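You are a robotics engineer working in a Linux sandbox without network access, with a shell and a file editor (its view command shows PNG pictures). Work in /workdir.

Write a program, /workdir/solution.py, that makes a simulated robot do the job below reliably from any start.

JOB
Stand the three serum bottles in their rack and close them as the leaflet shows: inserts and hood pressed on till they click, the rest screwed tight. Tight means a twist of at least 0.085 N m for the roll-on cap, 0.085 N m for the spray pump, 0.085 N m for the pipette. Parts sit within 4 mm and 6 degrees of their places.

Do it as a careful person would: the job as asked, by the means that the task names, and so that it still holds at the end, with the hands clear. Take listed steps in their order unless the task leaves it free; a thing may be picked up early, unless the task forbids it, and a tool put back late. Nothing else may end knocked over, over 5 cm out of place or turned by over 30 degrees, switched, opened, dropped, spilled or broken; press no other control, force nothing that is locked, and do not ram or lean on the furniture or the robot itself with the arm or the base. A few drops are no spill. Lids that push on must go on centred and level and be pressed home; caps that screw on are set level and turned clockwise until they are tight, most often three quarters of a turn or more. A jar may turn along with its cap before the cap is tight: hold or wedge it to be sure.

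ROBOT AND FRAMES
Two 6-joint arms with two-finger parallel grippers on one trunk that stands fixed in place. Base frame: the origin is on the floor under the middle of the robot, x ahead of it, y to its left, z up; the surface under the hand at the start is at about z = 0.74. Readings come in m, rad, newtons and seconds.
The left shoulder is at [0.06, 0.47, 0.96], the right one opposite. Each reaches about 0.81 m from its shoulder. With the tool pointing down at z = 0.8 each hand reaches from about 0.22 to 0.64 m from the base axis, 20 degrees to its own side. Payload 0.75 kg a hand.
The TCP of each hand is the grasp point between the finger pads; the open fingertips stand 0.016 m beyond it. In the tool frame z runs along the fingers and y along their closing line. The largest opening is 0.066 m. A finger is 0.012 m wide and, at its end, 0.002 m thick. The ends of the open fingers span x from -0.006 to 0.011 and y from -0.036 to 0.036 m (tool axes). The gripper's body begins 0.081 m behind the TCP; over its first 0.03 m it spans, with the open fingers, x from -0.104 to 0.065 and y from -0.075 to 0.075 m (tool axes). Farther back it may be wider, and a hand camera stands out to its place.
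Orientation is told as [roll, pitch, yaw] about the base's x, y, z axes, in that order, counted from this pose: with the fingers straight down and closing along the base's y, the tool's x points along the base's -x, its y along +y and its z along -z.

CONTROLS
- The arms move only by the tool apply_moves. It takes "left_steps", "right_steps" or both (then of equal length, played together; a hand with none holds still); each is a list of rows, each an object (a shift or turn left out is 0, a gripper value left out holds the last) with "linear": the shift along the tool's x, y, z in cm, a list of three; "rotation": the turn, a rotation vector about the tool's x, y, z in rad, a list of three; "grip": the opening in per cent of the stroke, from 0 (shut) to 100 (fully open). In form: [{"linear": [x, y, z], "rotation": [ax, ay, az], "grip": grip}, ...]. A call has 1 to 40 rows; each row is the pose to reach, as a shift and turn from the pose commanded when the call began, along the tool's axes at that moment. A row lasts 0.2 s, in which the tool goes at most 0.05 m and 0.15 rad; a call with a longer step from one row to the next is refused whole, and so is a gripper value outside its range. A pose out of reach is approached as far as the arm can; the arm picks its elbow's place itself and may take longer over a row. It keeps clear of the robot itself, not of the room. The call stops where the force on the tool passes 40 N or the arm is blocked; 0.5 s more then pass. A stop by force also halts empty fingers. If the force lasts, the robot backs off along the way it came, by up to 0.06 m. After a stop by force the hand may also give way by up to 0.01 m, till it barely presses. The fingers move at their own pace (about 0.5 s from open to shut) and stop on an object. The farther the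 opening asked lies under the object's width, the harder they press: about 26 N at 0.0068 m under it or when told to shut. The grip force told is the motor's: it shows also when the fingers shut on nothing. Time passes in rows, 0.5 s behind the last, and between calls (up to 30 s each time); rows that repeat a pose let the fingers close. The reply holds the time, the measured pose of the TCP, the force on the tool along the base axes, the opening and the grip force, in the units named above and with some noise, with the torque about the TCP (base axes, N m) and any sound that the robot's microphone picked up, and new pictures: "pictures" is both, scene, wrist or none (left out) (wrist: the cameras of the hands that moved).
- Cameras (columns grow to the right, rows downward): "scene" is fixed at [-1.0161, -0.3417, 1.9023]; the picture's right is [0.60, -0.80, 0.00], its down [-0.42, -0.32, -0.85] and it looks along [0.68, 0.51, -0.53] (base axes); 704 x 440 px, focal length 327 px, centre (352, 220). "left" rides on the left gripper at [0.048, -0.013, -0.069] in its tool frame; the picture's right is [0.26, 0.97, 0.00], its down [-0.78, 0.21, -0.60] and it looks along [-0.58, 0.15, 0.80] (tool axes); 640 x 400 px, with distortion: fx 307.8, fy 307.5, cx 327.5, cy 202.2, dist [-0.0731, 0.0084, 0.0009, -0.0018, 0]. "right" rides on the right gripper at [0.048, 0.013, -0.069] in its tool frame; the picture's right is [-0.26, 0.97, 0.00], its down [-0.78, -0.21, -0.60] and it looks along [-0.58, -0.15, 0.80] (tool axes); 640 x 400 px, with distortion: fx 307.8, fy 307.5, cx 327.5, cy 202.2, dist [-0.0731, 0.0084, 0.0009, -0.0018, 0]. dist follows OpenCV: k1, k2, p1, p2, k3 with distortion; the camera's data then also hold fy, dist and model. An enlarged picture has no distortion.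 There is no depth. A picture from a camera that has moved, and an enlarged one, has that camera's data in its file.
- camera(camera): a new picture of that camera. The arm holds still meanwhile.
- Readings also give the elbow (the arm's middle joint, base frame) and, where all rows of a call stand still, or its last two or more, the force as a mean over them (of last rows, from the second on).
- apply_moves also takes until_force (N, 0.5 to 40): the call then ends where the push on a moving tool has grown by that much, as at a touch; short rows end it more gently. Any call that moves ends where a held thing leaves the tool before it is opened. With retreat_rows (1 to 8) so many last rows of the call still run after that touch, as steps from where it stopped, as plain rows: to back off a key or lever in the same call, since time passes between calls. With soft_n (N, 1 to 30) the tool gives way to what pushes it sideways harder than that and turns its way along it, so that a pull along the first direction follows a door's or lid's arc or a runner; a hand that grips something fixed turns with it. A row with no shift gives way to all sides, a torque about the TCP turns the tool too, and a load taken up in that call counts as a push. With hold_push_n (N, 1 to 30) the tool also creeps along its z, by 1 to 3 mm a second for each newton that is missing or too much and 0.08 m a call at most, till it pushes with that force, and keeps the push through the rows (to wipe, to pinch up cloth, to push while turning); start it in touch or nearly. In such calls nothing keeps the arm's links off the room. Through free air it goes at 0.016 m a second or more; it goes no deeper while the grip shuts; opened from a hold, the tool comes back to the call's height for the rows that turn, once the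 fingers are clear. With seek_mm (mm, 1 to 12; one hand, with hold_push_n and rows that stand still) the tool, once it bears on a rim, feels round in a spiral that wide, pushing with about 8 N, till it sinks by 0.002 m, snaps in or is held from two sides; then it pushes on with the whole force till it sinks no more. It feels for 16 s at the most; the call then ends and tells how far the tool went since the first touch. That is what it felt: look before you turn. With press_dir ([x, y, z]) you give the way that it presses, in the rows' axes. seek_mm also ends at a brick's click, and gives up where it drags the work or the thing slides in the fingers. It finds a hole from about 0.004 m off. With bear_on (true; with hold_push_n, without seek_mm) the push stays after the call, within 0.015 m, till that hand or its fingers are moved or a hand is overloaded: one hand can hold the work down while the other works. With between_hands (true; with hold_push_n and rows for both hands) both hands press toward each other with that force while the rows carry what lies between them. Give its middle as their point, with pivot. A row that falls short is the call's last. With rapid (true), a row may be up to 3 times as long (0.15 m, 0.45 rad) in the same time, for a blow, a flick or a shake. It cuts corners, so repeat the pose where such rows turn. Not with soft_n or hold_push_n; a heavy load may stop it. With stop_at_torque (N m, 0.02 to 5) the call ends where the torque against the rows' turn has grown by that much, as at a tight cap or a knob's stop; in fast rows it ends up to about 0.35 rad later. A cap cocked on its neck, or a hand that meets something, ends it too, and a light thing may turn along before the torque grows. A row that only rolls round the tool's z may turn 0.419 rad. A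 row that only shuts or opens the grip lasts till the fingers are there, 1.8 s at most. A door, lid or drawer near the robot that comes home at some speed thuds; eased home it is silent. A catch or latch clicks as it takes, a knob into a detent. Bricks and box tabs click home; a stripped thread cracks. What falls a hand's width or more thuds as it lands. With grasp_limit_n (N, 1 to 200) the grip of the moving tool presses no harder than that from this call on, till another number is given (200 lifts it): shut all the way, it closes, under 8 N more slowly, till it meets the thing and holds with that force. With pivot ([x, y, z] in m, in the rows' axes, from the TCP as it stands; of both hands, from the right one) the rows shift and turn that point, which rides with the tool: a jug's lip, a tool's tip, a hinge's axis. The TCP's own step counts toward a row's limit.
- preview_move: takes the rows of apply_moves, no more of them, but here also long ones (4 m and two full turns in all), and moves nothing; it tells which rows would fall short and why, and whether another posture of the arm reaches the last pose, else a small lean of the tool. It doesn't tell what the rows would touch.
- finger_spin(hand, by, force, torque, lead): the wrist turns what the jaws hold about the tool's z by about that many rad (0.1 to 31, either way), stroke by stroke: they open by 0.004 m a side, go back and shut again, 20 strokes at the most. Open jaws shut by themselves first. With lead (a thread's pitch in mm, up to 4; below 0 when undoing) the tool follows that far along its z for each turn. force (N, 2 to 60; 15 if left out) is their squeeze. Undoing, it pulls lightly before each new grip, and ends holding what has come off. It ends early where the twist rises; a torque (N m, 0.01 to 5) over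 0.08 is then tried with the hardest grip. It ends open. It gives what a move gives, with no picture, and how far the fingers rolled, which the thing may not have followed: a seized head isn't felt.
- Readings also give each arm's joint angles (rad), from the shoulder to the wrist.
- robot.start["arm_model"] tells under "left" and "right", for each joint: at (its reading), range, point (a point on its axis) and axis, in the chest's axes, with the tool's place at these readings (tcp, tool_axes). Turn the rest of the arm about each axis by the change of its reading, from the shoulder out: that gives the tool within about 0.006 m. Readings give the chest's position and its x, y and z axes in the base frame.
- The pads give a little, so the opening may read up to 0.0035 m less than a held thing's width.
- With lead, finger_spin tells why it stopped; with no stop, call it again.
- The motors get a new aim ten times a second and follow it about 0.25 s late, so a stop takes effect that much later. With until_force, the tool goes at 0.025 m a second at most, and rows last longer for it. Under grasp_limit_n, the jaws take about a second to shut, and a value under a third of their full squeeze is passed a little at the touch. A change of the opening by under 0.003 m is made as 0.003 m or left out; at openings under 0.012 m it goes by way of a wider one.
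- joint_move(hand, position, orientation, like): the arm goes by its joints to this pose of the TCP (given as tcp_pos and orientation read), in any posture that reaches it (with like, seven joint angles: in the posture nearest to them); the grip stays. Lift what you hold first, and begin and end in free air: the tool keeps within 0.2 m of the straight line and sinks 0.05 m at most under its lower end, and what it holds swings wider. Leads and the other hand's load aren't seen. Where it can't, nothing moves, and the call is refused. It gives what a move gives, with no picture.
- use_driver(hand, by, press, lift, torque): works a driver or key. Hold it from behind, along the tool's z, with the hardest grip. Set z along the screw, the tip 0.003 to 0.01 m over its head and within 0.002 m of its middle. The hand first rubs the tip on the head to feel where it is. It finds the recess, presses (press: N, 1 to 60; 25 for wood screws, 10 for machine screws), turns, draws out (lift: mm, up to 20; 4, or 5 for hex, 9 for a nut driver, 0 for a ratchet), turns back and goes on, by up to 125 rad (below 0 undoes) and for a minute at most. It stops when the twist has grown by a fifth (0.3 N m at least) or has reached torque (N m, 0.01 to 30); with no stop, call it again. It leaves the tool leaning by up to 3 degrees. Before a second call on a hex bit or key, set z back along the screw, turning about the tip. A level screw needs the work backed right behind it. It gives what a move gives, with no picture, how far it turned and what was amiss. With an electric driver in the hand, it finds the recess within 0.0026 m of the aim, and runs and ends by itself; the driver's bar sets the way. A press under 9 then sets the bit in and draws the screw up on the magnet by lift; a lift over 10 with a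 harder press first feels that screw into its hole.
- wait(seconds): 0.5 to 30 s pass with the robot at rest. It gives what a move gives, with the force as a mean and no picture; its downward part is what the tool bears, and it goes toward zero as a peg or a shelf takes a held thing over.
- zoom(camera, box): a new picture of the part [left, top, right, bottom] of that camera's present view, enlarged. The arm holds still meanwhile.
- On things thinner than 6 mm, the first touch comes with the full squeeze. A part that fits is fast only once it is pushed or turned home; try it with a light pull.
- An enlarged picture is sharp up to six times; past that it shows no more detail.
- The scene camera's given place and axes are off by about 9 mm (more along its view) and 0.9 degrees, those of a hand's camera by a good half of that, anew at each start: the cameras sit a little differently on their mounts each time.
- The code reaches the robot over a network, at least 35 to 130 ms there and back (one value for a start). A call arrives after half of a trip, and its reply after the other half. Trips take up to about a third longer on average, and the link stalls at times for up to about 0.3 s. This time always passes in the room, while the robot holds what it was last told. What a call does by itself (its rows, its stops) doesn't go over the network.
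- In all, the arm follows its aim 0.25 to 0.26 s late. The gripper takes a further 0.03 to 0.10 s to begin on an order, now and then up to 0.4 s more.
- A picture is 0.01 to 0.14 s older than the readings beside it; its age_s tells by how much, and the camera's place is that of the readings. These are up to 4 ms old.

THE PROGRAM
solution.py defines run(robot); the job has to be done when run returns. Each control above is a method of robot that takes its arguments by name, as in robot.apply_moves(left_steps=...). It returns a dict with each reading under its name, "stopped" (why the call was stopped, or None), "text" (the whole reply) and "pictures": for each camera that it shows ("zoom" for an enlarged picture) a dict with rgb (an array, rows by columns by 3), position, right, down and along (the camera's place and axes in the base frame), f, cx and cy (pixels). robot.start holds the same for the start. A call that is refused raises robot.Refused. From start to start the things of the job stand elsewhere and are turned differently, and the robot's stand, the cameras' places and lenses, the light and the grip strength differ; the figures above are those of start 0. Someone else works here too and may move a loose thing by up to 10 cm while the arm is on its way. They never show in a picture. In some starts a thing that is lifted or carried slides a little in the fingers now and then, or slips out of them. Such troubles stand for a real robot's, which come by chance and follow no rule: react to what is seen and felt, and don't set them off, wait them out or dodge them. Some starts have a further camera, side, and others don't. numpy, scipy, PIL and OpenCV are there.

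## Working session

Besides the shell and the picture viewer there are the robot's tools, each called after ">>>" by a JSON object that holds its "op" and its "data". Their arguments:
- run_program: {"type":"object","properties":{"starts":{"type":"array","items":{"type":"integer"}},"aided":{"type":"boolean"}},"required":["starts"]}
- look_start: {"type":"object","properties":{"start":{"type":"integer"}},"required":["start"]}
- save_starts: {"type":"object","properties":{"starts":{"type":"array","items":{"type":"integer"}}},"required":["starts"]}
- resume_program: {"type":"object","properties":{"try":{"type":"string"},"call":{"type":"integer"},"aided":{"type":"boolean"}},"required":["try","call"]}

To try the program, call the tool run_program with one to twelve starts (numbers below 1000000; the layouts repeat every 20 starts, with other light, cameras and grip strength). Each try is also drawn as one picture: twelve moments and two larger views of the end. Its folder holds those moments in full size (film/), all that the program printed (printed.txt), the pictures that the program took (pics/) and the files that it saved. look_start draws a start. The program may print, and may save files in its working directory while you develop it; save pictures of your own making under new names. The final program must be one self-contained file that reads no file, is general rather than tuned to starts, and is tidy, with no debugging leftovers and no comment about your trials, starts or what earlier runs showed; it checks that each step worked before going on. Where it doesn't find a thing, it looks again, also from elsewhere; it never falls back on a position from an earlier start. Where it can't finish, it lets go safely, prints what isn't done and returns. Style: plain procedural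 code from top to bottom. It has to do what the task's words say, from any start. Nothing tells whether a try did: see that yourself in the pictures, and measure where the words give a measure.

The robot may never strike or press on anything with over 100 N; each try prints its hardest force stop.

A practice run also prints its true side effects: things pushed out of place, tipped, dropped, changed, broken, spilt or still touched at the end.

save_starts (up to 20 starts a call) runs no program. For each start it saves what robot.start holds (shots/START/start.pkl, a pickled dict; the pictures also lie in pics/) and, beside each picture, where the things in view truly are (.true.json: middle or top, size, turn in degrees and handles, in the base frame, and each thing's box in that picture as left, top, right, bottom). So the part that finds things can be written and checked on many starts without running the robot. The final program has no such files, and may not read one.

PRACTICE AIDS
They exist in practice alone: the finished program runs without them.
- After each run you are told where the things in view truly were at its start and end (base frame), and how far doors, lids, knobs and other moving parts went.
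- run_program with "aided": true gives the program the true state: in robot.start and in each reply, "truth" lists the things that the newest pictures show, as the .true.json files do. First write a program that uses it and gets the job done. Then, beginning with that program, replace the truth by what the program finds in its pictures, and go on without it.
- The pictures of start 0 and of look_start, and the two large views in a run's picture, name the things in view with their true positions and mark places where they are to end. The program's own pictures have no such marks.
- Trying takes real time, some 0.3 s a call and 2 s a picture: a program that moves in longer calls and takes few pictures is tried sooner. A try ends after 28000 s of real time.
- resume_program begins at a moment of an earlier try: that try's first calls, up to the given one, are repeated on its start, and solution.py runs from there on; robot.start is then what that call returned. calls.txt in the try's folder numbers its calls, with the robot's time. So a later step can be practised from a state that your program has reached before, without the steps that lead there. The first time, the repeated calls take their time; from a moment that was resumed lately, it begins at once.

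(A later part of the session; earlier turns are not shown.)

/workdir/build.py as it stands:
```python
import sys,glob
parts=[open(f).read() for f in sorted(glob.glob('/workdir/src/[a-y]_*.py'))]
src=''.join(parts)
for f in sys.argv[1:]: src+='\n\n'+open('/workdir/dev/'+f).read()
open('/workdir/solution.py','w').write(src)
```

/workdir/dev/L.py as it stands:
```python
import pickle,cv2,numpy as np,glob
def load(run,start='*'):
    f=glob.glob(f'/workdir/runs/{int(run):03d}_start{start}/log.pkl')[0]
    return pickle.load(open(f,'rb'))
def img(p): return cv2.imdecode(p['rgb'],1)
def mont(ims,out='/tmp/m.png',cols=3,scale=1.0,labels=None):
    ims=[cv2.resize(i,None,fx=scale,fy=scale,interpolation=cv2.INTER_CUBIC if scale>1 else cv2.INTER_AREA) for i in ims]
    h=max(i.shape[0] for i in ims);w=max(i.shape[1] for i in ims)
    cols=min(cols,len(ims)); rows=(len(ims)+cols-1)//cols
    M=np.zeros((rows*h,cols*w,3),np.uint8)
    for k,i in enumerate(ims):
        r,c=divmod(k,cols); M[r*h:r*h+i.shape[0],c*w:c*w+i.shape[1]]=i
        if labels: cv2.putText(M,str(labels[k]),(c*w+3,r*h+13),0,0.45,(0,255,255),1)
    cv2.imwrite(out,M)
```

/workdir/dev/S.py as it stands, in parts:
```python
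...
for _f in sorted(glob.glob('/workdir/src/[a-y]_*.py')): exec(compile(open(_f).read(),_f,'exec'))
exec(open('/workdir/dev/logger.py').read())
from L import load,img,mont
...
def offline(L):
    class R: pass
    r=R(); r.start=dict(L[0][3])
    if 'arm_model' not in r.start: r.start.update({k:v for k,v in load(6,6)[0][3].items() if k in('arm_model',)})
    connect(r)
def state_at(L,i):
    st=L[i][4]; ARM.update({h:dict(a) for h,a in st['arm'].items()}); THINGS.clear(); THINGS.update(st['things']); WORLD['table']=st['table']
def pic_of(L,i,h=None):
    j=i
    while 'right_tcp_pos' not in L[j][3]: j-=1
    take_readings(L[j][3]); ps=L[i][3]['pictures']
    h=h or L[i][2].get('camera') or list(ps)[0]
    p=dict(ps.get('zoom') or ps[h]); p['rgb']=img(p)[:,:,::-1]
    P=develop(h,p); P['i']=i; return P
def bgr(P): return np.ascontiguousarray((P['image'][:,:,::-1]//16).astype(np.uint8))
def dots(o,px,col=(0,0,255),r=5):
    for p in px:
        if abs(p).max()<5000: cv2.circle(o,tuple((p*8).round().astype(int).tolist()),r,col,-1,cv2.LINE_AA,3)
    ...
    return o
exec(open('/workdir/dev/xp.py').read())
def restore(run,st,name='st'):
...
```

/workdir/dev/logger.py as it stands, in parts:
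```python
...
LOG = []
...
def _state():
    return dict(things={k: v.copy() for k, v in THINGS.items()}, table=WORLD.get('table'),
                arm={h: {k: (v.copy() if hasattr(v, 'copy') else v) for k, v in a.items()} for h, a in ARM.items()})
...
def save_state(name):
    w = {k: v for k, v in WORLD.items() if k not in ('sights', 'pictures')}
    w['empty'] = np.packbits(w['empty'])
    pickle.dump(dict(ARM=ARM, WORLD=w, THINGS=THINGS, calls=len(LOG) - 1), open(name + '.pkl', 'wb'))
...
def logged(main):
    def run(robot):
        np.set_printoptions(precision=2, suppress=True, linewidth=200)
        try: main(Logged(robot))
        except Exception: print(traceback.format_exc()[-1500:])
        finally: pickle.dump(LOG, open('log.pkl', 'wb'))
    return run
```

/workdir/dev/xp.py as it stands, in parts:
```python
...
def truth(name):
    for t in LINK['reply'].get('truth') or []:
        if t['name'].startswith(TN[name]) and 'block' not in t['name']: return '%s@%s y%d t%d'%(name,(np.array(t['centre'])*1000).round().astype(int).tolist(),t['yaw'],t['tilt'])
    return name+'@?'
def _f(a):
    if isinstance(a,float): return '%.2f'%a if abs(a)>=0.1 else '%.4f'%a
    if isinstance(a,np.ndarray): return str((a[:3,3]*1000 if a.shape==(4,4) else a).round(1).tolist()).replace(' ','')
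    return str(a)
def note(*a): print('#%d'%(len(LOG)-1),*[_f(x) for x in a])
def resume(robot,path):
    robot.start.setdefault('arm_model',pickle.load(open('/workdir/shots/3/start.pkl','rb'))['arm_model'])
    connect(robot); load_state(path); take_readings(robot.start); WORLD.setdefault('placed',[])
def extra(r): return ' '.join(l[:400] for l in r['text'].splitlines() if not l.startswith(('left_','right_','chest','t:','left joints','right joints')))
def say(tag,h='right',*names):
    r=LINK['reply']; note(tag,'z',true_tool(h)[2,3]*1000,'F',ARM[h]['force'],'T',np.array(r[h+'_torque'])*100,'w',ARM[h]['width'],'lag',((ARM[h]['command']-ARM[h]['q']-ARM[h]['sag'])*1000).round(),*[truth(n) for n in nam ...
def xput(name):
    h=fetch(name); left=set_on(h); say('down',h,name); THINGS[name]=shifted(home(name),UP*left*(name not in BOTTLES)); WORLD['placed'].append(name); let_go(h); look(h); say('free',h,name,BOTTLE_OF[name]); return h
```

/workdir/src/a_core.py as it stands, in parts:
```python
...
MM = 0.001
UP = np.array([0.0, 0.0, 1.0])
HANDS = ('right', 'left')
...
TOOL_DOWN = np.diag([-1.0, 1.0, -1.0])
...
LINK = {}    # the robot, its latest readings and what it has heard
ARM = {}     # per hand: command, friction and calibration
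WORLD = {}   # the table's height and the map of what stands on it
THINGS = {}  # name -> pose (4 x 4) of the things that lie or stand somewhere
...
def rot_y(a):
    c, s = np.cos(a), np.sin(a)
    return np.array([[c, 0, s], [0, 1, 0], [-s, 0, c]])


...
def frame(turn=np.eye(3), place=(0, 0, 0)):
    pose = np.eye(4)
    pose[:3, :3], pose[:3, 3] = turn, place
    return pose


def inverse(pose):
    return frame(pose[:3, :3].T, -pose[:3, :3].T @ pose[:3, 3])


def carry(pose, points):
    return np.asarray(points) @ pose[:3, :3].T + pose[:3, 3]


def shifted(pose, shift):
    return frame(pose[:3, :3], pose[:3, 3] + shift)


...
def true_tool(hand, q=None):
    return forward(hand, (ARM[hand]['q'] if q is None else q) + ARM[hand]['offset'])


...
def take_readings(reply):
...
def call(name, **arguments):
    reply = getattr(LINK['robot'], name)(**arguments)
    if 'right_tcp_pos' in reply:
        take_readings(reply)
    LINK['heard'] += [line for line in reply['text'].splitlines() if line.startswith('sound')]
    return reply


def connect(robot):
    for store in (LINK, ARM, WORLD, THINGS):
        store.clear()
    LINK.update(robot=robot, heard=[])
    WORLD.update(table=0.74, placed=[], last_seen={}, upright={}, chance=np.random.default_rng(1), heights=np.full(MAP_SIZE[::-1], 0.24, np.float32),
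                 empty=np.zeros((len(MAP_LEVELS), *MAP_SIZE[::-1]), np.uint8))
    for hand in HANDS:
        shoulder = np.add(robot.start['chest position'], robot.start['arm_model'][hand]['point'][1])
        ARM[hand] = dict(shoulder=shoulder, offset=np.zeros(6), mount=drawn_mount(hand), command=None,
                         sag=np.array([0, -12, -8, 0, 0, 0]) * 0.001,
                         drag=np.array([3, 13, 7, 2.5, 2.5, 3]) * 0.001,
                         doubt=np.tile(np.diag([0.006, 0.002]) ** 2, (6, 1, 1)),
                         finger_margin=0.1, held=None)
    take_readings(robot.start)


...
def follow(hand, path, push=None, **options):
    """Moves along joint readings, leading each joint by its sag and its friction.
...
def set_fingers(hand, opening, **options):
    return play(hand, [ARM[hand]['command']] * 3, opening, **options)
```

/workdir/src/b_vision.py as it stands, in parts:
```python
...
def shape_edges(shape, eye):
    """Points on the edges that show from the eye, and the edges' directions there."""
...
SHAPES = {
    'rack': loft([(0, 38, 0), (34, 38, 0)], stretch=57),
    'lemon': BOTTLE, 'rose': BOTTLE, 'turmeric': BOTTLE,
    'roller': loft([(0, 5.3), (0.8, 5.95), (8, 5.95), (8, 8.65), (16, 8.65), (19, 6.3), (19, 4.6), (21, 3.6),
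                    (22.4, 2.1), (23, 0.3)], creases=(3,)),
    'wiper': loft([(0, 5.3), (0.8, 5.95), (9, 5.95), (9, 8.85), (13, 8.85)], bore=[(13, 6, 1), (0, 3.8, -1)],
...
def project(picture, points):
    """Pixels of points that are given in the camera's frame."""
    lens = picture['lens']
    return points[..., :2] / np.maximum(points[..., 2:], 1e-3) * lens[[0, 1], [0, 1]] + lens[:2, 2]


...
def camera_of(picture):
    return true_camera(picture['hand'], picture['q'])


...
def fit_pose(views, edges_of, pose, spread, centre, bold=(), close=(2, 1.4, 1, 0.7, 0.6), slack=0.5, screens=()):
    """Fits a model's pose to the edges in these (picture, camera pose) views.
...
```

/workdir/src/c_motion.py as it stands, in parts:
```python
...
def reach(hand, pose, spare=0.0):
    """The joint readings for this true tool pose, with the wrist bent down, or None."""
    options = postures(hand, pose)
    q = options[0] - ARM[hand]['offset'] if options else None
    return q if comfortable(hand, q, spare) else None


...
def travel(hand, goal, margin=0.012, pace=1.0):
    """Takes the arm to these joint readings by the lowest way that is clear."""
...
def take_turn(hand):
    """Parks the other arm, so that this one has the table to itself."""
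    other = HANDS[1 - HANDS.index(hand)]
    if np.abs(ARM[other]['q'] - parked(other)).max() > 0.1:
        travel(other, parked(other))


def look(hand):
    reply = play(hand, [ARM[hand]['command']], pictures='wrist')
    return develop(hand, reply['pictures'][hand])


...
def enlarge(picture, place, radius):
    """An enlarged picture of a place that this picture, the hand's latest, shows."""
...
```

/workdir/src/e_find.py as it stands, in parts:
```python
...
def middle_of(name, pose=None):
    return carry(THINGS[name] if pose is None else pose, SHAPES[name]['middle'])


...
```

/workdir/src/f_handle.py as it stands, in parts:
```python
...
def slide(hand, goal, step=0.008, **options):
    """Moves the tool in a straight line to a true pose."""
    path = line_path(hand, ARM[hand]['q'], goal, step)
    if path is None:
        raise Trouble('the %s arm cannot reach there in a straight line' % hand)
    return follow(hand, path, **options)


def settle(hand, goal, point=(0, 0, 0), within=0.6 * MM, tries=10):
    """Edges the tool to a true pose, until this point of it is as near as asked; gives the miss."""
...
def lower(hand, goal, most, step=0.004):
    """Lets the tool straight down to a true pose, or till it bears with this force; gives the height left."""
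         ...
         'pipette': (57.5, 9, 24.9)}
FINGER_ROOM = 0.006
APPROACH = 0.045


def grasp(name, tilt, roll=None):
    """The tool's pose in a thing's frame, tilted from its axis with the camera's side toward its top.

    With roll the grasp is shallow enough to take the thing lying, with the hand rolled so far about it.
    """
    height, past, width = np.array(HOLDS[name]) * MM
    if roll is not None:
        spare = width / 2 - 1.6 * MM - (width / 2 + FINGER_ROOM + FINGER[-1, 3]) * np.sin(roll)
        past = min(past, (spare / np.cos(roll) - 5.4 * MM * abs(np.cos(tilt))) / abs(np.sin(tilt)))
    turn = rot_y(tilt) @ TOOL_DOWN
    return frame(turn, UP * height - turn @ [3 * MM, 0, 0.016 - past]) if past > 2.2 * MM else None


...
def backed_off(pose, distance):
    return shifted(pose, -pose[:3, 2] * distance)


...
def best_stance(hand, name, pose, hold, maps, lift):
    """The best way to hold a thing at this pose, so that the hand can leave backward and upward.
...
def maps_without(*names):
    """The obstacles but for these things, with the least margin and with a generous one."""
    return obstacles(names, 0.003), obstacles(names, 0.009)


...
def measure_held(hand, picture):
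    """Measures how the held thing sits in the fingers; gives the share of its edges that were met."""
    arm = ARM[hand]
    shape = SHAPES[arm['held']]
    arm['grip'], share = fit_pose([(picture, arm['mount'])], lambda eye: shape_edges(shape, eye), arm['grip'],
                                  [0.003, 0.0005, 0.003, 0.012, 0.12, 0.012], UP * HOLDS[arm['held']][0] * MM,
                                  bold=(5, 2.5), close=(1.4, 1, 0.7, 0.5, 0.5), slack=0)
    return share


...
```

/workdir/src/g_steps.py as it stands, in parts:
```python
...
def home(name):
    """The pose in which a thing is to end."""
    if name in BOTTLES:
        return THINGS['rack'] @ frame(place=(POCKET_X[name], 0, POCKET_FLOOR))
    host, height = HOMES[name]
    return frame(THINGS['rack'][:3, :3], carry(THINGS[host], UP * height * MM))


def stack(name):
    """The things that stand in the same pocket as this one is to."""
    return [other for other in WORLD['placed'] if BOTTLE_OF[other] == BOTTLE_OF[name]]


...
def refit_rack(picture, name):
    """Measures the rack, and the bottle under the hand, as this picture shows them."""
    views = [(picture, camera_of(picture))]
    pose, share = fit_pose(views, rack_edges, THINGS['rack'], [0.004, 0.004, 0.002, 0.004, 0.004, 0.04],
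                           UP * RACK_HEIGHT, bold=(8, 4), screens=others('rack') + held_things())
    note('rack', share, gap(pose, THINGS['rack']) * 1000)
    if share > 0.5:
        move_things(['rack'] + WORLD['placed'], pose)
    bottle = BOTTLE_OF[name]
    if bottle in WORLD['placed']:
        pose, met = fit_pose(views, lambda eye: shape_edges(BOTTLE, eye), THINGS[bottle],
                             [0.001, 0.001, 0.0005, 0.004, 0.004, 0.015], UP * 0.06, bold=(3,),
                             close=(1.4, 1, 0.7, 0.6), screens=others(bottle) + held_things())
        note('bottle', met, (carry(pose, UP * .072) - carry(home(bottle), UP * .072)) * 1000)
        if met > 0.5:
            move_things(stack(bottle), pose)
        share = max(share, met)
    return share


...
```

>>> {"op": "resume_program", "data": {"try": "020_start3", "call": 422, "aided": true}}

```text
start 3: the program ran to its end; ended at 1024 s after 51 calls; force stops 0; side effects: none; picture: runs/021_start3/film.png
truly, at the start (base frame, m): bottle rack middle [0.478, -0.208, 0.757], turned 93.0 degrees; lemon serum bottle middle [0.358, -0.113, 0.776], turned -57.0 degrees; rose serum bottle middle [0.343, -0.046, 0.776], turned 147.0 degrees; turmeric serum bottle middle [0.489, 0.075, 0.776], turned -34.0 degrees; roller ball middle [0.572, -0.126, 0.749], turned -150.0 degrees; roll-on cap middle [0.574, -0.216, 0.753], turned 67.0 degrees; spray pump middle [0.378, -0.24, 0.753], turned -82.0 degrees; pump hood middle [0.416, -0.043, 0.753], turned 93.0 degrees; neck wiper middle [0.398, 0.108, 0.746], turned 178.0 degrees; pipette middle [0.494, -0.012, 0.753], turned -115.0 degrees; honey pot middle [0.35, 0.165, 0.766], turned -90.0 degrees; flour pot middle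 [0.44, 0.165, 0.763], turned -90.0 degrees; pipette block middle [0.46, -0.34, 0.766], turned -90.0 degrees; juice beaker middle [0.35, 0.245, 0.765], turned -90.0 degrees; cork stopper middle [0.525, 0.165, 0.75], turned -90.0 degrees; strainer middle [0.45, 0.245, 0.75], turned -90.0 degrees
truly, at the end (base frame, m): bottle rack middle [0.478, -0.208, 0.757], turned 93.0 degrees; lemon serum bottle middle [0.481, -0.267, 0.788], turned -176.0 degrees; rose serum bottle middle [0.478, -0.208, 0.788], turned -177.0 degrees; turmeric serum bottle middle [0.475, -0.147, 0.788], turned 3.0 degrees; roller ball middle [0.481, -0.267, 0.828], turned 83.0 degrees; roll-on cap middle [0.574, -0.216, 0.753], turned 67.0 degrees; spray pump middle [0.378, -0.24, 0.753], turned -82.0 degrees; pump hood middle [0.416, -0.043, 0.753], turned 93.0 degrees; neck wiper middle [0.475, -0.147, 0.822], turned 146.0 degrees; pipette middle [0.494, -0.012, 0.753], turned -115.0 degrees; pipette block middle [0.46, -0.34, 0.766], turned -90.0 degrees; serum leaflet middle [0.743, -0.124, 0.873], turned -84.0 degrees; flour pot middle [0.44, 0.165, 0.763], turned -90.0 degrees; cork stopper middle [0.525, 0.165, 0.75], turned -90.0 degrees; stirring spoon middle [0.331, 0.54, 0.761], turned -90.0 degrees; cut lemon middle [0.325, 0.35, 0.757], turned -90.0 degrees
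1.0] roller@[481, -267, 828] y84 t5 
#17 p21 z 851.21 F [3.4,0.5,18.2] T [-2.0,19.0,1.0] w 0.0118 lag [1.0,38.0,18.0,1.0,6.0,1.0] roller@[481, -267, 828] y83 t6 
#18 p24 z 851.20 F [-0.7,-1.0,21.5] T [20.0,-2.0,0.0] w 0.0118 lag [1.0,43.0,23.0,-0.0,3.0,-1.0] roller@[481, -267, 828] y83 t6 
#19 p27 z 851.07 F [3.2,0.9,26.2] T [8.0,24.0,1.0] w 0.0118 lag [1.0,48.0,26.0,1.0,4.0,-1.0] roller@[481, -267, 828] y83 t6 
#20 p30 z 851.21 F [3.4,0.9,28.3] T [4.0,15.0,5.0] w 0.0103 lag [3.0,53.0,30.0,0.0,2.0,3.0] roller@[481, -267, 828] y83 t0 heard: snap
#21 p33 z 851.18 F [4.3,0.8,32.1] T [8.0,21.0,-2.0] w 0.0103 lag [3.0,59.0,33.0,-0.0,2.0,2.0] roller@[481, -267, 828] y83 t1 
#25 off z 881.56 F [-1.2,-0.3,-0.6] T [3.0,-4.0,4.0] w 0.0107 lag [-0.0,2.0,-2.0,0.0,2.0,1.0] roller@[481, -267, 828] y83 t0 
#28 rack 0.69 [1.1,0.4,-0.5,1.2,-3.7,6.4]
#28 bottle 0.78 [0.9,1.0,-1.9]
#30 rack 0.67 [0.2,-0.1,0.0,0.8,-2.4,-0.9]
#30 bottle 0.87 [0.8,1.1,-2.2]
#37 left 8.25
#37 touch z 845.55 F [-0.3,-0.2,4.7] T [-8.0,14.0,-2.0] w 0.0109 lag [3.0,8.0,7.0,1.0,-5.0,0.0] wiper@[476, -147, 823] y146 t0 
#38 p6 z 845.51 F [-1.9,-1.5,3.6] T [6.0,-10.0,4.0] w 0.0108 lag [-0.0,12.0,8.0,2.0,-1.0,-0.0] wiper@[476, -147, 823] y146 t1 
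#39 p9 z 845.31 F [-0.8,0.2,8.5] T [3.0,0.0,2.0] w 0.0108 lag [0.0,18.0,11.0,3.0,-1.0,0.0] wiper@[476, -147, 823] y146 t1 
#40 p12 z 845.25 F [0.0,0.9,11.4] T [3.0,0.0,-5.0] w 0.0108 lag [0.0,24.0,14.0,4.0,1.0,0.0] wiper@[476, -147, 823] y146 t1 
#41 p15 z 845.14 F [4.0,2.3,15.7] T [-12.0,13.0,-1.0] w 0.0108 lag [1.0,29.0,20.0,3.0,-2.0,-1.0] wiper@[476, -147, 823] y146 t1 
#42 p18 z 845.11 F [2.1,1.6,16.5] T [-5.0,1.0,-5.0] w 0.0108 lag [1.0,37.0,20.0,3.0,0.0,-1.0] wiper@[476, -147, 823] y146 t1 
#43 p21 z 844.09 F [1.2,0.0,20.1] T [1.0,-2.0,0.0] w 0.0108 lag [1.0,40.0,24.0,4.0,1.0,4.0] wiper@[476, -147, 822] y146 t1 heard: snap
#44 p24 z 844.08 F [0.7,-0.5,22.4] T [0.0,9.0,-4.0] w 0.0108 lag [1.0,47.0,27.0,4.0,1.0,5.0] wiper@[476, -147, 822] y146 t1 
#45 p27 z 844.01 F [1.3,0.0,25.6] T [-3.0,-3.0,3.0] w 0.0108 lag [2.0,52.0,31.0,1.0,1.0,3.0] wiper@[476, -147, 822] y146 t1 
#46 p30 z 844.02 F [4.6,2.7,29.1] T [-5.0,19.0,2.0] w 0.0108 lag [2.0,59.0,34.0,3.0,1.0,-2.0] wiper@[476, -147, 822] y146 t1 
#47 p33 z 844.05 F [3.8,1.4,32.0] T [-10.0,11.0,-1.0] w 0.0108 lag [2.0,65.0,37.0,3.0,0.0,3.0] wiper@[475, -147, 821] y146 t1 
#51 off z 871.77 F [-1.5,-1.2,-1.1] T [6.0,-10.0,-2.0] w 0.0107 lag [-0.0,-1.0,-1.0,-1.0,-1.0,-1.0] wiper@[475, -147, 822] y146 t0 
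saved 51
```

```bash
cd /workdir; head -14 runs/021_start3/printed.txt | cut -c1-200; cd dev; python3 - <<'EOF'
from S import *
L=load(21,3)
print(L[20][3].keys()); print(L[20][3].get('heard'))
offline(L); ims=[]
for i in range(1,len(L)):
    if L[i][3]['pictures']:
        state_at(L,i+1 if i+1<len(L) else i); ims.append(bgr(pic_of(L,i,'right'))[0:260,160:480]); print(i,end=' ')
mont(ims,cols=5,scale=1.0)
EOF
```

```text
#3 rack 0.71 [-1.2,-0.2,0.3,-0.4,-1.1,-5.5]
#3 bottle 0.93 [0.4,0.6,-0.7]
#5 rack 0.95 [0.1,0.1,0.2,-0.6,2.4,-1.0]
#5 bottle 0.91 [0.6,0.7,-1.0]
#11 left 7.26
#11 touch z 852.51 F [0.9,0.8,7.2] T [9.0,-7.0,5.0] w 0.0114 lag [1.0,9.0,5.0,-0.0,-1.0,0.0] roller@[482, -267, 829] y84 t3 
#12 p6 z 852.59 F [2.7,1.0,7.2] T [-5.0,18.0,7.0] w 0.0114 lag [-0.0,11.0,7.0,2.0,-0.0,-0.0] roller@[482, -267, 829] y84 t3 
#13 p9 z 852.59 F [0.2,-0.4,9.5] T [7.0,4.0,0.0] w 0.0114 lag [-0.0,16.0,10.0,3.0,-0.0,-0.0] roller@[482, -267, 829] y84 t3 
#14 p12 z 852.10 F [0.0,-0.3,11.0] T [4.0,-7.0,2.0] w 0.0116 lag [0.0,21.0,14.0,2.0,-1.0,0.0] roller@[481, -267, 829] y84 t4 
#15 p15 z 851.79 F [2.4,1.2,13.8] T [-2.0,16.0,3.0] w 0.0117 lag [0.0,26.0,16.0,3.0,2.0,0.0] roller@[481, -267, 829] y84 t4 
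#16 p18 z 851.29 F [4.6,1.7,16.7] T [3.0,13.0,2.0] w 0.0118 lag [-0.0,32.0,16.0,3.0,5.0,-1.0] roller@[481, -267, 828] y84 t5 
#17 p21 z 851.21 F [3.4,0.5,18.2] T [-2.0,19.0,1.0] w 0.0118 lag [1.0,38.0,18.0,1.0,6.0,1.0] roller@[481, -267, 828] y83 t6 
#18 p24 z 851.20 F [-0.7,-1.0,21.5] T [20.0,-2.0,0.0] w 0.0118 lag [1.0,43.0,23.0,-0.0,3.0,-1.0] roller@[481, -267, 828] y83 t6 
#19 p27 z 851.07 F [3.2,0.9,26.2] T [8.0,24.0,1.0] w 0.0118 lag [1.0,48.0,26.0,1.0,4.0,-1.0] roller@[481, -267, 828] y83 t6 
dict_keys(['stopped', 'text', 't', 'left_tcp_pos', 'left_orientation', 'left_ft_force', 'left_torque', 'left_grip_width', 'left_gripper_force', 'left_joint angles', 'left_elbow', 'right_tcp_pos', 'right_orientation', 'right_ft_force', 'right_torque', 'right_grip_width', 'right_gripper_force', 'right_joint angles', 'right_elbow', "right joints allow a turn about the tool's z of", 'chest position', 'chest axes', 'heard', 'truth', 'pictures'])
snap
3 5 8 22 25 28 30 34 48 51 
```

View /tmp/m.png

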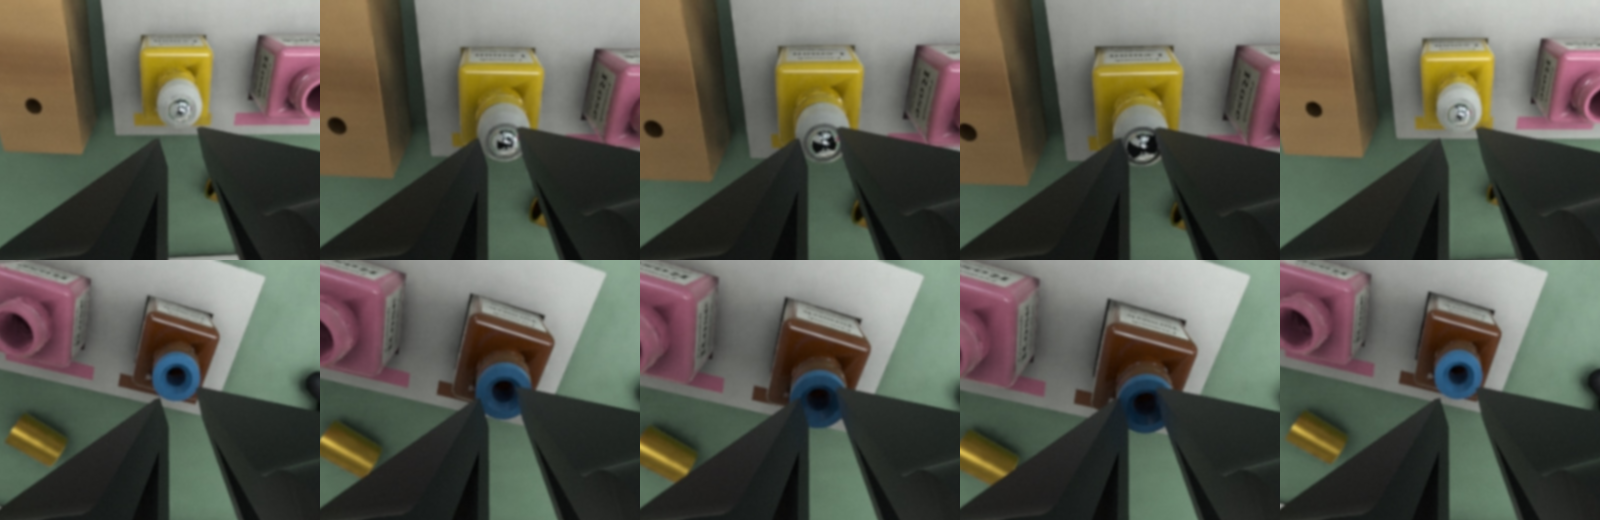

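```bash
cd /workdir; python3 - <<'EOF'
import re
p='src/a_core.py'; s=open(p).read()
s=s.replace("""    LINK['heard'] += [line for line in reply['text'].splitlines() if line.startswith('sound')]
""","""    LINK['heard'] += ' ' + str(reply.get('heard') or '')
""").replace("LINK.update(robot=robot, heard=[])","LINK.update(robot=robot, heard='')")
open(p,'w').write(s)
p='src/f_handle.py'; s=open(p).read()
s=s.replace("""    arm['grip'], share = fit_pose([(picture, arm['mount'])],""","""    near = enlarge(picture, middle_of(arm['held'], true_tool(hand) @ arm['grip']), (shape['height'] - shape['glass']) / 2 + 0.008)
    arm['grip'], share = fit_pose([(near, arm['mount'])],""").replace("bold=(5, 2.5), close=(1.4, 1, 0.7, 0.5, 0.5), slack=0)","bold=(4, 2), close=(1.4, 1, 0.7, 0.5, 0.35), slack=0)")
open(p,'w').write(s)
p='src/g_steps.py'; s=open(p).read()
s=s.replace("""        pose, met = fit_pose(views, lambda eye""","""        near = enlarge(picture, carry(THINGS[bottle], UP * 0.062), 0.026)
        pose, met = fit_pose([(near, camera_of(near))], lambda eye""")
open(p,'w').write(s)
EOF
cat > dev/xq.py <<'EOF'
def xpress(h,name,opening,top):
    take_turn(h); set_fingers(h,opening)
    best=(9,None)
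    for tilt in (0,9,-9,17,-17):
        turn=rot_y(np.radians(tilt))@TOOL_DOWN
        hold=frame(turn,UP*top-turn@[3*MM,0,0.016])
        c,p=best_stance(h,name,THINGS[name],hold,maps_without(*stack(name)),0.03)
        if c<best[0]: best=(c,p,hold)
    spin=inverse(THINGS[name])@best[1]; hold=best[2]
    at=lambda z: shifted(THINGS[name]@spin@hold,UP*z)
    travel(h,reach(h,at(0.03))); refit_rack(look(h),name)
    slide(h,at(0.012)); refit_rack(look(h),name); settle(h,at(0.004)); look(h)
    note('left',lower(h,at(-0.006),2)*1000); say('touch',h,name)
    g=true_tool(h); q=ARM[h]['q'].copy(); LINK['heard']=''
    for push in range(6,34,3):
        follow(h,[q],push=push); say('p%d'%push,h,name)
        if 'snap' in LINK['heard']: break
    look(h); follow(h,[ARM[h]['q']],push=0); slide(h,at(0.03)); look(h); say('off',h,name)
EOF
cat > dev/e9.py <<'EOF'
def main(robot):
    resume(robot,'/workdir/runs/020_start3/st.pkl')
    for n in ('roller','wiper'): THINGS[n]=shifted(home(n),UP*0.0015)
    xpress('right','roller',0.0,0.023)
    xpress('right','wiper',0.012,0.013)
    for n in ('roller','wiper'): THINGS[n]=home(n)
    xput('cap')
    save_state('st'); print('saved',len(LOG)-1)
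run=logged(main)
EOF
python3 build.py logger.py xp.py xq.py e9.py
```

```text
(no output)
```

>>> {"op": "resume_program", "data": {"try": "020_start3", "call": 422, "aided": true}}

```text
start 3: the program ran to its end; ended at 1063 s after 69 calls; force stops 0; side effects: sr cap is still touched; picture: runs/022_start3/film.png
truly, at the start (base frame, m): bottle rack middle [0.478, -0.208, 0.757], turned 93.0 degrees; lemon serum bottle middle [0.358, -0.113, 0.776], turned -57.0 degrees; rose serum bottle middle [0.343, -0.046, 0.776], turned 147.0 degrees; turmeric serum bottle middle [0.489, 0.075, 0.776], turned -34.0 degrees; roller ball middle [0.572, -0.126, 0.749], turned -150.0 degrees; roll-on cap middle [0.574, -0.216, 0.753], turned 67.0 degrees; spray pump middle [0.378, -0.24, 0.753], turned -82.0 degrees; pump hood middle [0.416, -0.043, 0.753], turned 93.0 degrees; neck wiper middle [0.398, 0.108, 0.746], turned 178.0 degrees; pipette middle [0.494, -0.012, 0.753], turned -115.0 degrees; honey pot middle [0.35, 0.165, 0.766], turned -90.0 degrees; flour pot middle [0.44, 0.165, 0.763], turned -90.0 degrees; pipette block middle [0.46, -0.34, 0.766], turned -90.0 degrees; juice beaker middle [0.35, 0.245, 0.765], turned -90.0 degrees; cork stopper middle [0.525, 0.165, 0.75], turned -90.0 degrees; strainer middle [0.45, 0.245, 0.75], turned -90.0 degrees
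truly, at the end (base frame, m): bottle rack middle [0.478, -0.208, 0.757], turned 93.0 degrees; lemon serum bottle middle [0.481, -0.267, 0.788], turned -177.0 degrees; rose serum bottle middle [0.478, -0.208, 0.788], turned -177.0 degrees; turmeric serum bottle middle [0.476, -0.147, 0.788], turned 3.0 degrees; roll-on cap middle [0.573, -0.217, 0.784], turned -174.0 degrees; spray pump middle [0.378, -0.24, 0.753], turned -82.0 degrees; pump hood middle [0.416, -0.043, 0.753], turned 93.0 degrees; pipette middle [0.494, -0.012, 0.753], turned -115.0 degrees; pipette block middle [0.46, -0.34, 0.766], turned -90.0 degrees; serum leaflet middle [0.743, -0.124, 0.873], turned -84.0 degrees; stirring spoon middle [0.331, 0.54, 0.761], turned -90.0 degrees; cut lemon middle [0.325, 0.35, 0.757], turned -90.0 degrees; spoon rest middle [0.33, 0.545, 0.747], turned -90.0 degrees; mask board middle [0.475, 0.45, 0.76], turned -90.0 degrees; cork stopper middle [0.525, 0.165, 0.75], turned -90.0 degrees; juice beaker middle [0.35, 0.245, 0.765], turned -90.0 degrees
] w 0.0000 lag [1.0,32.0,20.0,1.0,3.0,3.0] roller@[481, -267, 828] y84 t2 
#18 p21 z 855.91 F [1.7,-0.6,18.6] T [1.0,-8.0,3.0] w 0.0000 lag [2.0,37.0,22.0,-0.0,3.0,2.0] roller@[481, -267, 828] y84 t1 heard: snap
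#22 off z 884.87 F [-0.1,-0.0,-0.8] T [3.0,-7.0,2.0] w 0.0000 lag [-1.0,0.0,-1.0,-0.0,1.0,-0.0] roller@[481, -267, 828] y84 t0 
#25 rack 0.64 [1.0,0.2,-0.1,1.4,-3.1,6.2]
#26 bottle 0.97 [0.8,1.2,-1.9]
#28 rack 0.74 [-0.2,-0.4,0.7,-1.3,-2.3,-4.7]
#29 bottle 0.95 [0.9,1.2,-2.2]
#37 left 7.36
#37 touch z 845.32 F [3.0,2.1,7.4] T [-15.0,18.0,3.0] w 0.0122 lag [0.0,7.0,8.0,-0.0,-2.0,1.0] wiper@[476, -147, 823] y135 t0 
#38 p6 z 845.44 F [-1.9,-1.6,5.2] T [1.0,-7.0,1.0] w 0.0122 lag [0.0,12.0,8.0,2.0,-1.0,0.0] wiper@[476, -147, 823] y135 t0 
#39 p9 z 845.28 F [0.6,-1.1,8.5] T [2.0,2.0,-3.0] w 0.0122 lag [0.0,18.0,11.0,3.0,-1.0,0.0] wiper@[476, -147, 823] y135 t1 
#40 p12 z 845.20 F [-0.1,-1.1,11.1] T [-5.0,-1.0,2.0] w 0.0122 lag [1.0,25.0,13.0,2.0,-1.0,2.0] wiper@[476, -147, 823] y135 t1 
#41 p15 z 845.00 F [-2.5,-0.9,15.4] T [0.0,-6.0,-1.0] w 0.0121 lag [1.0,30.0,18.0,3.0,-0.0,-1.0] wiper@[476, -147, 823] y134 t1 
#42 p18 z 845.00 F [-0.6,-0.6,18.0] T [1.0,-6.0,3.0] w 0.0121 lag [1.0,36.0,21.0,4.0,-0.0,-1.0] wiper@[476, -147, 822] y134 t1 
#43 p21 z 844.17 F [0.2,-0.1,20.6] T [-8.0,8.0,-2.0] w 0.0121 lag [1.0,41.0,24.0,5.0,-1.0,-2.0] wiper@[476, -147, 822] y134 t1 heard: snap
#47 off z 872.05 F [2.9,2.5,-0.1] T [-2.0,12.0,0.0] w 0.0120 lag [0.0,-0.0,-3.0,-1.0,4.0,-0.0] wiper@[476, -147, 822] y134 t0 
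#57 direct cap inf None False
#57 relay 2.54 right [403.0,-478.9,752.5] -3.57
#60 approach cap 0.98 [573.0,-231.0,751.9]
#62 approach cap 1.00 [572.8,-231.2,751.5]
#65 settle 0.0003
#69 held 0.0209 0.60 [-2.1,-0.1,-5.0,-0.9,20.0,10.2]
Traceback (most recent call last):
  File "solution.py", line 1677, in run
    try: main(Logged(robot))
         ~~~~^^^^^^^^^^^^^^^
  File "solution.py", line 1729, in main
    xput('cap')
    ~~~~^^^^^^^
  File "solution.py", line 1700, in xput
    h=fetch(name); left=set_on(h); say('down',h,name); THINGS[name]=shifted(home(name),UP*left*(name not in BOTTLES)); WORLD['placed'].append(name); let_go(h); look(h); say('free',h,name,BOTTLE_OF[name]); return h
  File "solution.py", line 1579, in fetch
    lay_down(carrier, place)
    ~~~~~~~~^^^^^^^^^^^^^^^^
  File "solution.py", line 1554, in lay_down
    raise Trouble('the %s cannot be put down as it is held' % name)
<run_path>.Trouble: the cap cannot be put down as it is held
```

```bash
cd /workdir; head -22 runs/022_start3/printed.txt | cut -c1-170
```

```text
#3 rack 0.73 [-0.7,-0.2,0.3,-1.1,-1.7,-2.9]
#4 bottle 0.96 [-0.1,0.7,-0.4]
#6 rack 0.90 [-0.4,0.1,-0.1,-0.0,2.3,-3.8]
#7 bottle 0.91 [0.6,0.9,-0.6]
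#12 left 7.43
#12 touch z 856.68 F [-2.0,-1.0,5.7] T [1.0,-9.0,5.0] w 0.0000 lag [1.0,9.0,6.0,-2.0,-1.0,5.0] roller@[481, -267, 829] y84 t1 
#13 p6 z 856.68 F [0.3,0.2,5.2] T [-8.0,7.0,-2.0] w 0.0000 lag [-0.0,11.0,7.0,2.0,-0.0,-0.0] roller@[481, -267, 829] y84 t0 
#14 p9 z 856.70 F [2.7,1.2,10.6] T [-10.0,17.0,-1.0] w 0.0000 lag [1.0,16.0,10.0,3.0,4.0,0.0] roller@[482, -267, 829] y84 t1 
#15 p12 z 856.47 F [-1.7,-1.6,11.4] T [2.0,-8.0,5.0] w 0.0000 lag [2.0,21.0,14.0,0.0,2.0,3.0] roller@[481, -267, 829] y84 t0 
#16 p15 z 856.50 F [-1.0,-1.1,14.7] T [-2.0,9.0,2.0] w 0.0000 lag [1.0,27.0,16.0,2.0,-2.0,2.0] roller@[481, -267, 829] y84 t1 
#17 p18 z 856.31 F [2.7,0.1,19.2] T [-4.0,18.0,2.0] w 0.0000 lag [1.0,32.0,20.0,1.0,3.0,3.0] roller@[481, -267, 828] y84 t2 
#18 p21 z 855.91 F [1.7,-0.6,18.6] T [1.0,-8.0,3.0] w 0.0000 lag [2.0,37.0,22.0,-0.0,3.0,2.0] roller@[481, -267, 828] y84 t1 heard: snap
#22 off z 884.87 F [-0.1,-0.0,-0.8] T [3.0,-7.0,2.0] w 0.0000 lag [-1.0,0.0,-1.0,-0.0,1.0,-0.0] roller@[481, -267, 828] y84 t0 
#25 rack 0.64 [1.0,0.2,-0.1,1.4,-3.1,6.2]
#26 bottle 0.97 [0.8,1.2,-1.9]
#28 rack 0.74 [-0.2,-0.4,0.7,-1.3,-2.3,-4.7]
#29 bottle 0.95 [0.9,1.2,-2.2]
#37 left 7.36
#37 touch z 845.32 F [3.0,2.1,7.4] T [-15.0,18.0,3.0] w 0.0122 lag [0.0,7.0,8.0,-0.0,-2.0,1.0] wiper@[476, -147, 823] y135 t0 
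#38 p6 z 845.44 F [-1.9,-1.6,5.2] T [1.0,-7.0,1.0] w 0.0122 lag [0.0,12.0,8.0,2.0,-1.0,0.0] wiper@[476, -147, 823] y135 t0 
#39 p9 z 845.28 F [0.6,-1.1,8.5] T [2.0,2.0,-3.0] w 0.0122 lag [0.0,18.0,11.0,3.0,-1.0,0.0] wiper@[476, -147, 823] y135 t1 
#40 p12 z 845.20 F [-0.1,-1.1,11.1] T [-5.0,-1.0,2.0] w 0.0122 lag [1.0,25.0,13.0,2.0,-1.0,2.0] wiper@[476, -147, 823] y135 t1 
```

```bash
cd /workdir/dev; cat > g5.py <<'EOF'
from S import *
from S import _f
import sys
run,st,n,b=int(sys.argv[1]),int(sys.argv[2]),sys.argv[3],sys.argv[4]; a,z=int(sys.argv[5]),int(sys.argv[6])
L=load(run,st); offline(L); ims=[]; labs=[]; z=min(z,len(L)-1)
for i in range(a,z+1):
    state_at(L,i+1 if i+1<len(L) else i)
    if 'right_tcp_pos' in L[i][3]:
        take_readings(L[i][3]); h=[h for h in HANDS if h+'_steps' in L[i][2] or L[i][2].get('hand')==h]; h=h[0] if h else 'right'
    P=true_tool(h)@ARM[h]['grip'] if ARM[h]['held'] else None
    if len(sys.argv)<8 and 'right_tcp_pos' in L[i][3]: print(i,L[i][1][-20:],truth(n)[len(n):],truth(b)[len(b):],'' if P is None else _f((P[:3,3]-THINGS[b][:3,3])*1000) if b in THINGS else '',_f(ARM[h]['force']),'w%.1f'%(ARM[h]['width']*1000),extra(L[i][3])[:80])
    if L[i][3]['pictures']:
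        p=pic_of(L,i,h); o=bgr(p)
        for name,pose in [(n,P if P is not None else THINGS.get(n)),(b,THINGS.get(b))]:
            if pose is not None and name!='rack':
                C=inverse(camera_of(p))@pose; dots(o,project(p,carry(C,shape_edges(SHAPES[name],inverse(C)[:3,3])[0])),r=6)
        ims.append(o); labs.append(i)
if ims: mont(ims[-9:],cols=2 if len(ims)<5 else 3,scale=0.8 if len(ims)<5 else 0.66,labels=labs[-9:])
EOF
python3 g5.py 22 3 cap rack 60 69
```

```text
60 xput/fetch/pick/look @[574, -216, 753] y67 t90 @[478, -208, 757] y93 t0  [-7.6,-3.9,-0.5] w37.1 
61 ch/pick/slide/follow @[574, -216, 753] y67 t90 @[478, -208, 757] y93 t0  [7.8,3.0,-0.8] w37.1 
62 xput/fetch/pick/look @[574, -216, 753] y67 t90 @[478, -208, 757] y93 t0  [7.2,3.4,-0.7] w37.1 
63 ch/pick/slide/follow @[574, -216, 753] y67 t90 @[478, -208, 757] y93 t0  [2.7,1.3,-0.7] w37.1 
64 /settle/slide/follow @[574, -216, 753] y67 t90 @[478, -208, 757] y93 t0  [-6.7,-3.1,0.0] w37.1 
65 /settle/slide/follow @[574, -216, 753] y67 t90 @[478, -208, 757] y93 t0  [-4.5,-2.4,0.0] w37.1 
66 tch/pick/set_fingers @[575, -215, 753] y158 t90 @[478, -208, 757] y93 t0 [90.0,-23.2,11.2] [5.1,2.6,1.5] w22.9 
67 ch/pick/slide/follow @[574, -216, 784] y-173 t89 @[478, -208, 757] y93 t0 [89.1,-24.1,37.4] [-2.1,-1.2,-1.3] w20.9 
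68 xput/fetch/pick/look @[573, -217, 784] y-174 t89 @[478, -208, 757] y93 t0 [88.6,-24.4,37.7] [-5.2,-2.6,-0.5] w20.9 
```

View /tmp/m.png

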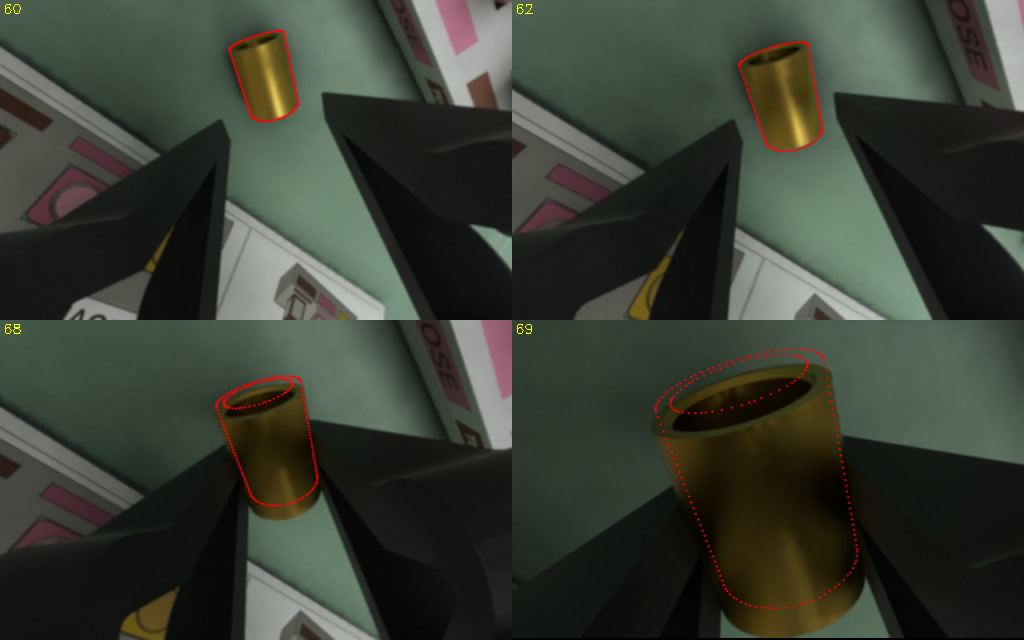

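```bash
cd /workdir; python3 - <<'EOF'
p='dev/logger.py'; s=open(p).read()
s=s.replace("table=WORLD.get('table'),","table=WORLD.get('table'), small={k: __import__('copy').deepcopy(v) for k, v in WORLD.items() if k not in ('heights', 'empty', 'top', 'chance')},")
open(p,'w').write(s)
p='dev/xp.py'; s=open(p).read()
s+='''def resume_at(robot,path,log,i):
    resume(robot,path); st=pickle.load(open(log,'rb'))[i+1][4]
    ARM.update({h:dict(a) for h,a in st['arm'].items()}); THINGS.clear(); THINGS.update(st['things']); WORLD.update(st.get('small',{})); take_readings(robot.start)
'''
open(p,'w').write(s)
EOF
cat > dev/e9.py <<'EOF'
def main(robot):
    resume_at(robot,'/workdir/runs/020_start3/st.pkl','/workdir/runs/022_start3/log.pkl',65)
    h='right'; g=true_tool(h); note('tool z',g[:3,2]*100, 'cap in tool',carry(inverse(g),middle_of('cap'))*1000)
    for back,lim in ((0,200),(0.005,200),(0,10),(0.0025,200),(0.005,12)):
        settle(h,backed_off(g,back)); z0=true_tool(h)[2,3]
        set_fingers(h,0,grasp_limit_n=lim)
        def s(t): print(back,lim,t,'dz %.1f w %.1f F %.1f'%((true_tool(h)[2,3]-z0)*1000,ARM[h]['width']*1000,LINK['reply']['right_gripper_force']),truth('cap'))
        look(h); s('shut')
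        slide(h,shifted(backed_off(g,back),UP*0.012)); look(h); s('up')
        call('wait',seconds=5); look(h); s('wait')
        slide(h,backed_off(g,back+(0.003 if lim>100 and back<0.001 else 0))); set_fingers(h,0.037)
run=logged(main)
EOF
python3 build.py logger.py xp.py xq.py e9.py
```

```text
(no output)
```

>>> {"op": "resume_program", "data": {"try": "022_start3", "call": 487, "aided": true}}

```text
start 3: the program ran to its end; ended at 1140 s after 50 calls; force stops 0; side effects: none; picture: runs/023_start3/film.png
truly, at the start (base frame, m): bottle rack middle [0.478, -0.208, 0.757], turned 93.0 degrees; lemon serum bottle middle [0.358, -0.113, 0.776], turned -57.0 degrees; rose serum bottle middle [0.343, -0.046, 0.776], turned 147.0 degrees; turmeric serum bottle middle [0.489, 0.075, 0.776], turned -34.0 degrees; roller ball middle [0.572, -0.126, 0.749], turned -150.0 degrees; roll-on cap middle [0.574, -0.216, 0.753], turned 67.0 degrees; spray pump middle [0.378, -0.24, 0.753], turned -82.0 degrees; pump hood middle [0.416, -0.043, 0.753], turned 93.0 degrees; neck wiper middle [0.398, 0.108, 0.746], turned 178.0 degrees; pipette middle [0.494, -0.012, 0.753], turned -115.0 degrees; honey pot middle [0.35, 0.165, 0.766], turned -90.0 degrees; flour pot middle [0.44, 0.165, 0.763], turned -90.0 degrees; pipette block middle [0.46, -0.34, 0.766], turned -90.0 degrees; juice beaker middle [0.35, 0.245, 0.765], turned -90.0 degrees; cork stopper middle [0.525, 0.165, 0.75], turned -90.0 degrees; strainer middle [0.45, 0.245, 0.75], turned -90.0 degrees
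truly, at the end (base frame, m): bottle rack middle [0.478, -0.208, 0.757], turned 93.0 degrees; lemon serum bottle middle [0.481, -0.267, 0.788], turned -177.0 degrees; rose serum bottle middle [0.478, -0.208, 0.788], turned -177.0 degrees; turmeric serum bottle middle [0.476, -0.147, 0.788], turned 3.0 degrees; roll-on cap middle [0.57, -0.22, 0.753], turned 157.0 degrees; spray pump middle [0.378, -0.24, 0.753], turned -82.0 degrees; pump hood middle [0.416, -0.043, 0.753], turned 93.0 degrees; pipette middle [0.494, -0.012, 0.753], turned -115.0 degrees; pipette block middle [0.46, -0.34, 0.766], turned -90.0 degrees; serum leaflet middle [0.743, -0.124, 0.873], turned -84.0 degrees; stirring spoon middle [0.331, 0.54, 0.761], turned -90.0 degrees; cut lemon middle [0.325, 0.35, 0.757], turned -90.0 degrees; spoon rest middle [0.33, 0.545, 0.747], turned -90.0 degrees; mask board middle [0.475, 0.45, 0.76], turned -90.0 degrees; cork stopper middle [0.525, 0.165, 0.75], turned -90.0 degrees; juice beaker middle [0.35, 0.245, 0.765], turned -90.0 degrees
#0 tool z [0.1,0.0,-100.0] cap in tool [6.8,0.1,3.5]
0 200 shut dz -0.0 w 22.9 F 33.6 cap@[575, -215, 753] y158 t90
0 200 up dz 11.5 w 22.9 F 32.7 cap@[575, -215, 764] y156 t90
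0 200 wait dz 11.4 w 22.9 F 33.2 cap@[575, -215, 764] y154 t90
0.005 200 shut dz 0.5 w 23.7 F 33.3 cap@[572, -220, 753] y155 t90
0.005 200 up dz 13.0 w 23.7 F 33.1 cap@[573, -219, 766] y157 t90
0.005 200 wait dz 13.3 w 23.7 F 33.3 cap@[573, -219, 766] y158 t90
0 10 shut dz 3.0 w 24.6 F 8.5 cap@[574, -220, 753] y159 t90
0 10 up dz 9.5 w 24.6 F 7.6 cap@[571, -222, 759] y129 t90
0 10 wait dz 11.1 w 24.6 F 8.2 cap@[572, -221, 761] y145 t90
0.0025 200 shut dz 0.4 w 23.8 F 33.0 cap@[573, -221, 753] y157 t90
0.0025 200 up dz 5.6 w 23.8 F 32.8 cap@[572, -221, 759] y157 t90
0.0025 200 wait dz 6.6 w 23.8 F 32.9 cap@[572, -221, 759] y157 t90
0.005 12 shut dz 2.0 w 24.3 F 10.0 cap@[573, -221, 753] y157 t90
0.005 12 up dz 9.0 w 24.3 F 10.3 cap@[572, -221, 760] y158 t90
0.005 12 wait dz 8.8 w 24.3 F 10.0 cap@[572, -221, 759] y158 t90
```

```bash
cd /workdir; python3 - <<'EOF'
p='src/f_handle.py'; s=open(p).read()
s=s.replace("""    if roll is not None:
        spare =""","""    past = min(past, PAD_DEPTH / max(abs(np.sin(tilt)), 0.1))
    if roll is not None:
        spare =""").replace("FINGER_ROOM = 0.006\n","FINGER_ROOM = 0.006\nPAD_DEPTH = 0.007\n")
open(p,'w').write(s)
EOF
cat > dev/e9.py <<'EOF'
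def main(robot):
    resume_at(robot,'/workdir/runs/020_start3/st.pkl','/workdir/runs/022_start3/log.pkl',47)
    for n in ('roller','wiper'): THINGS[n]=home(n)
    xput('cap')
    save_state('st'); print('saved',len(LOG)-1)
run=logged(main)
EOF
python3 build.py logger.py xp.py xq.py e9.py
```

```text
(no output)
```

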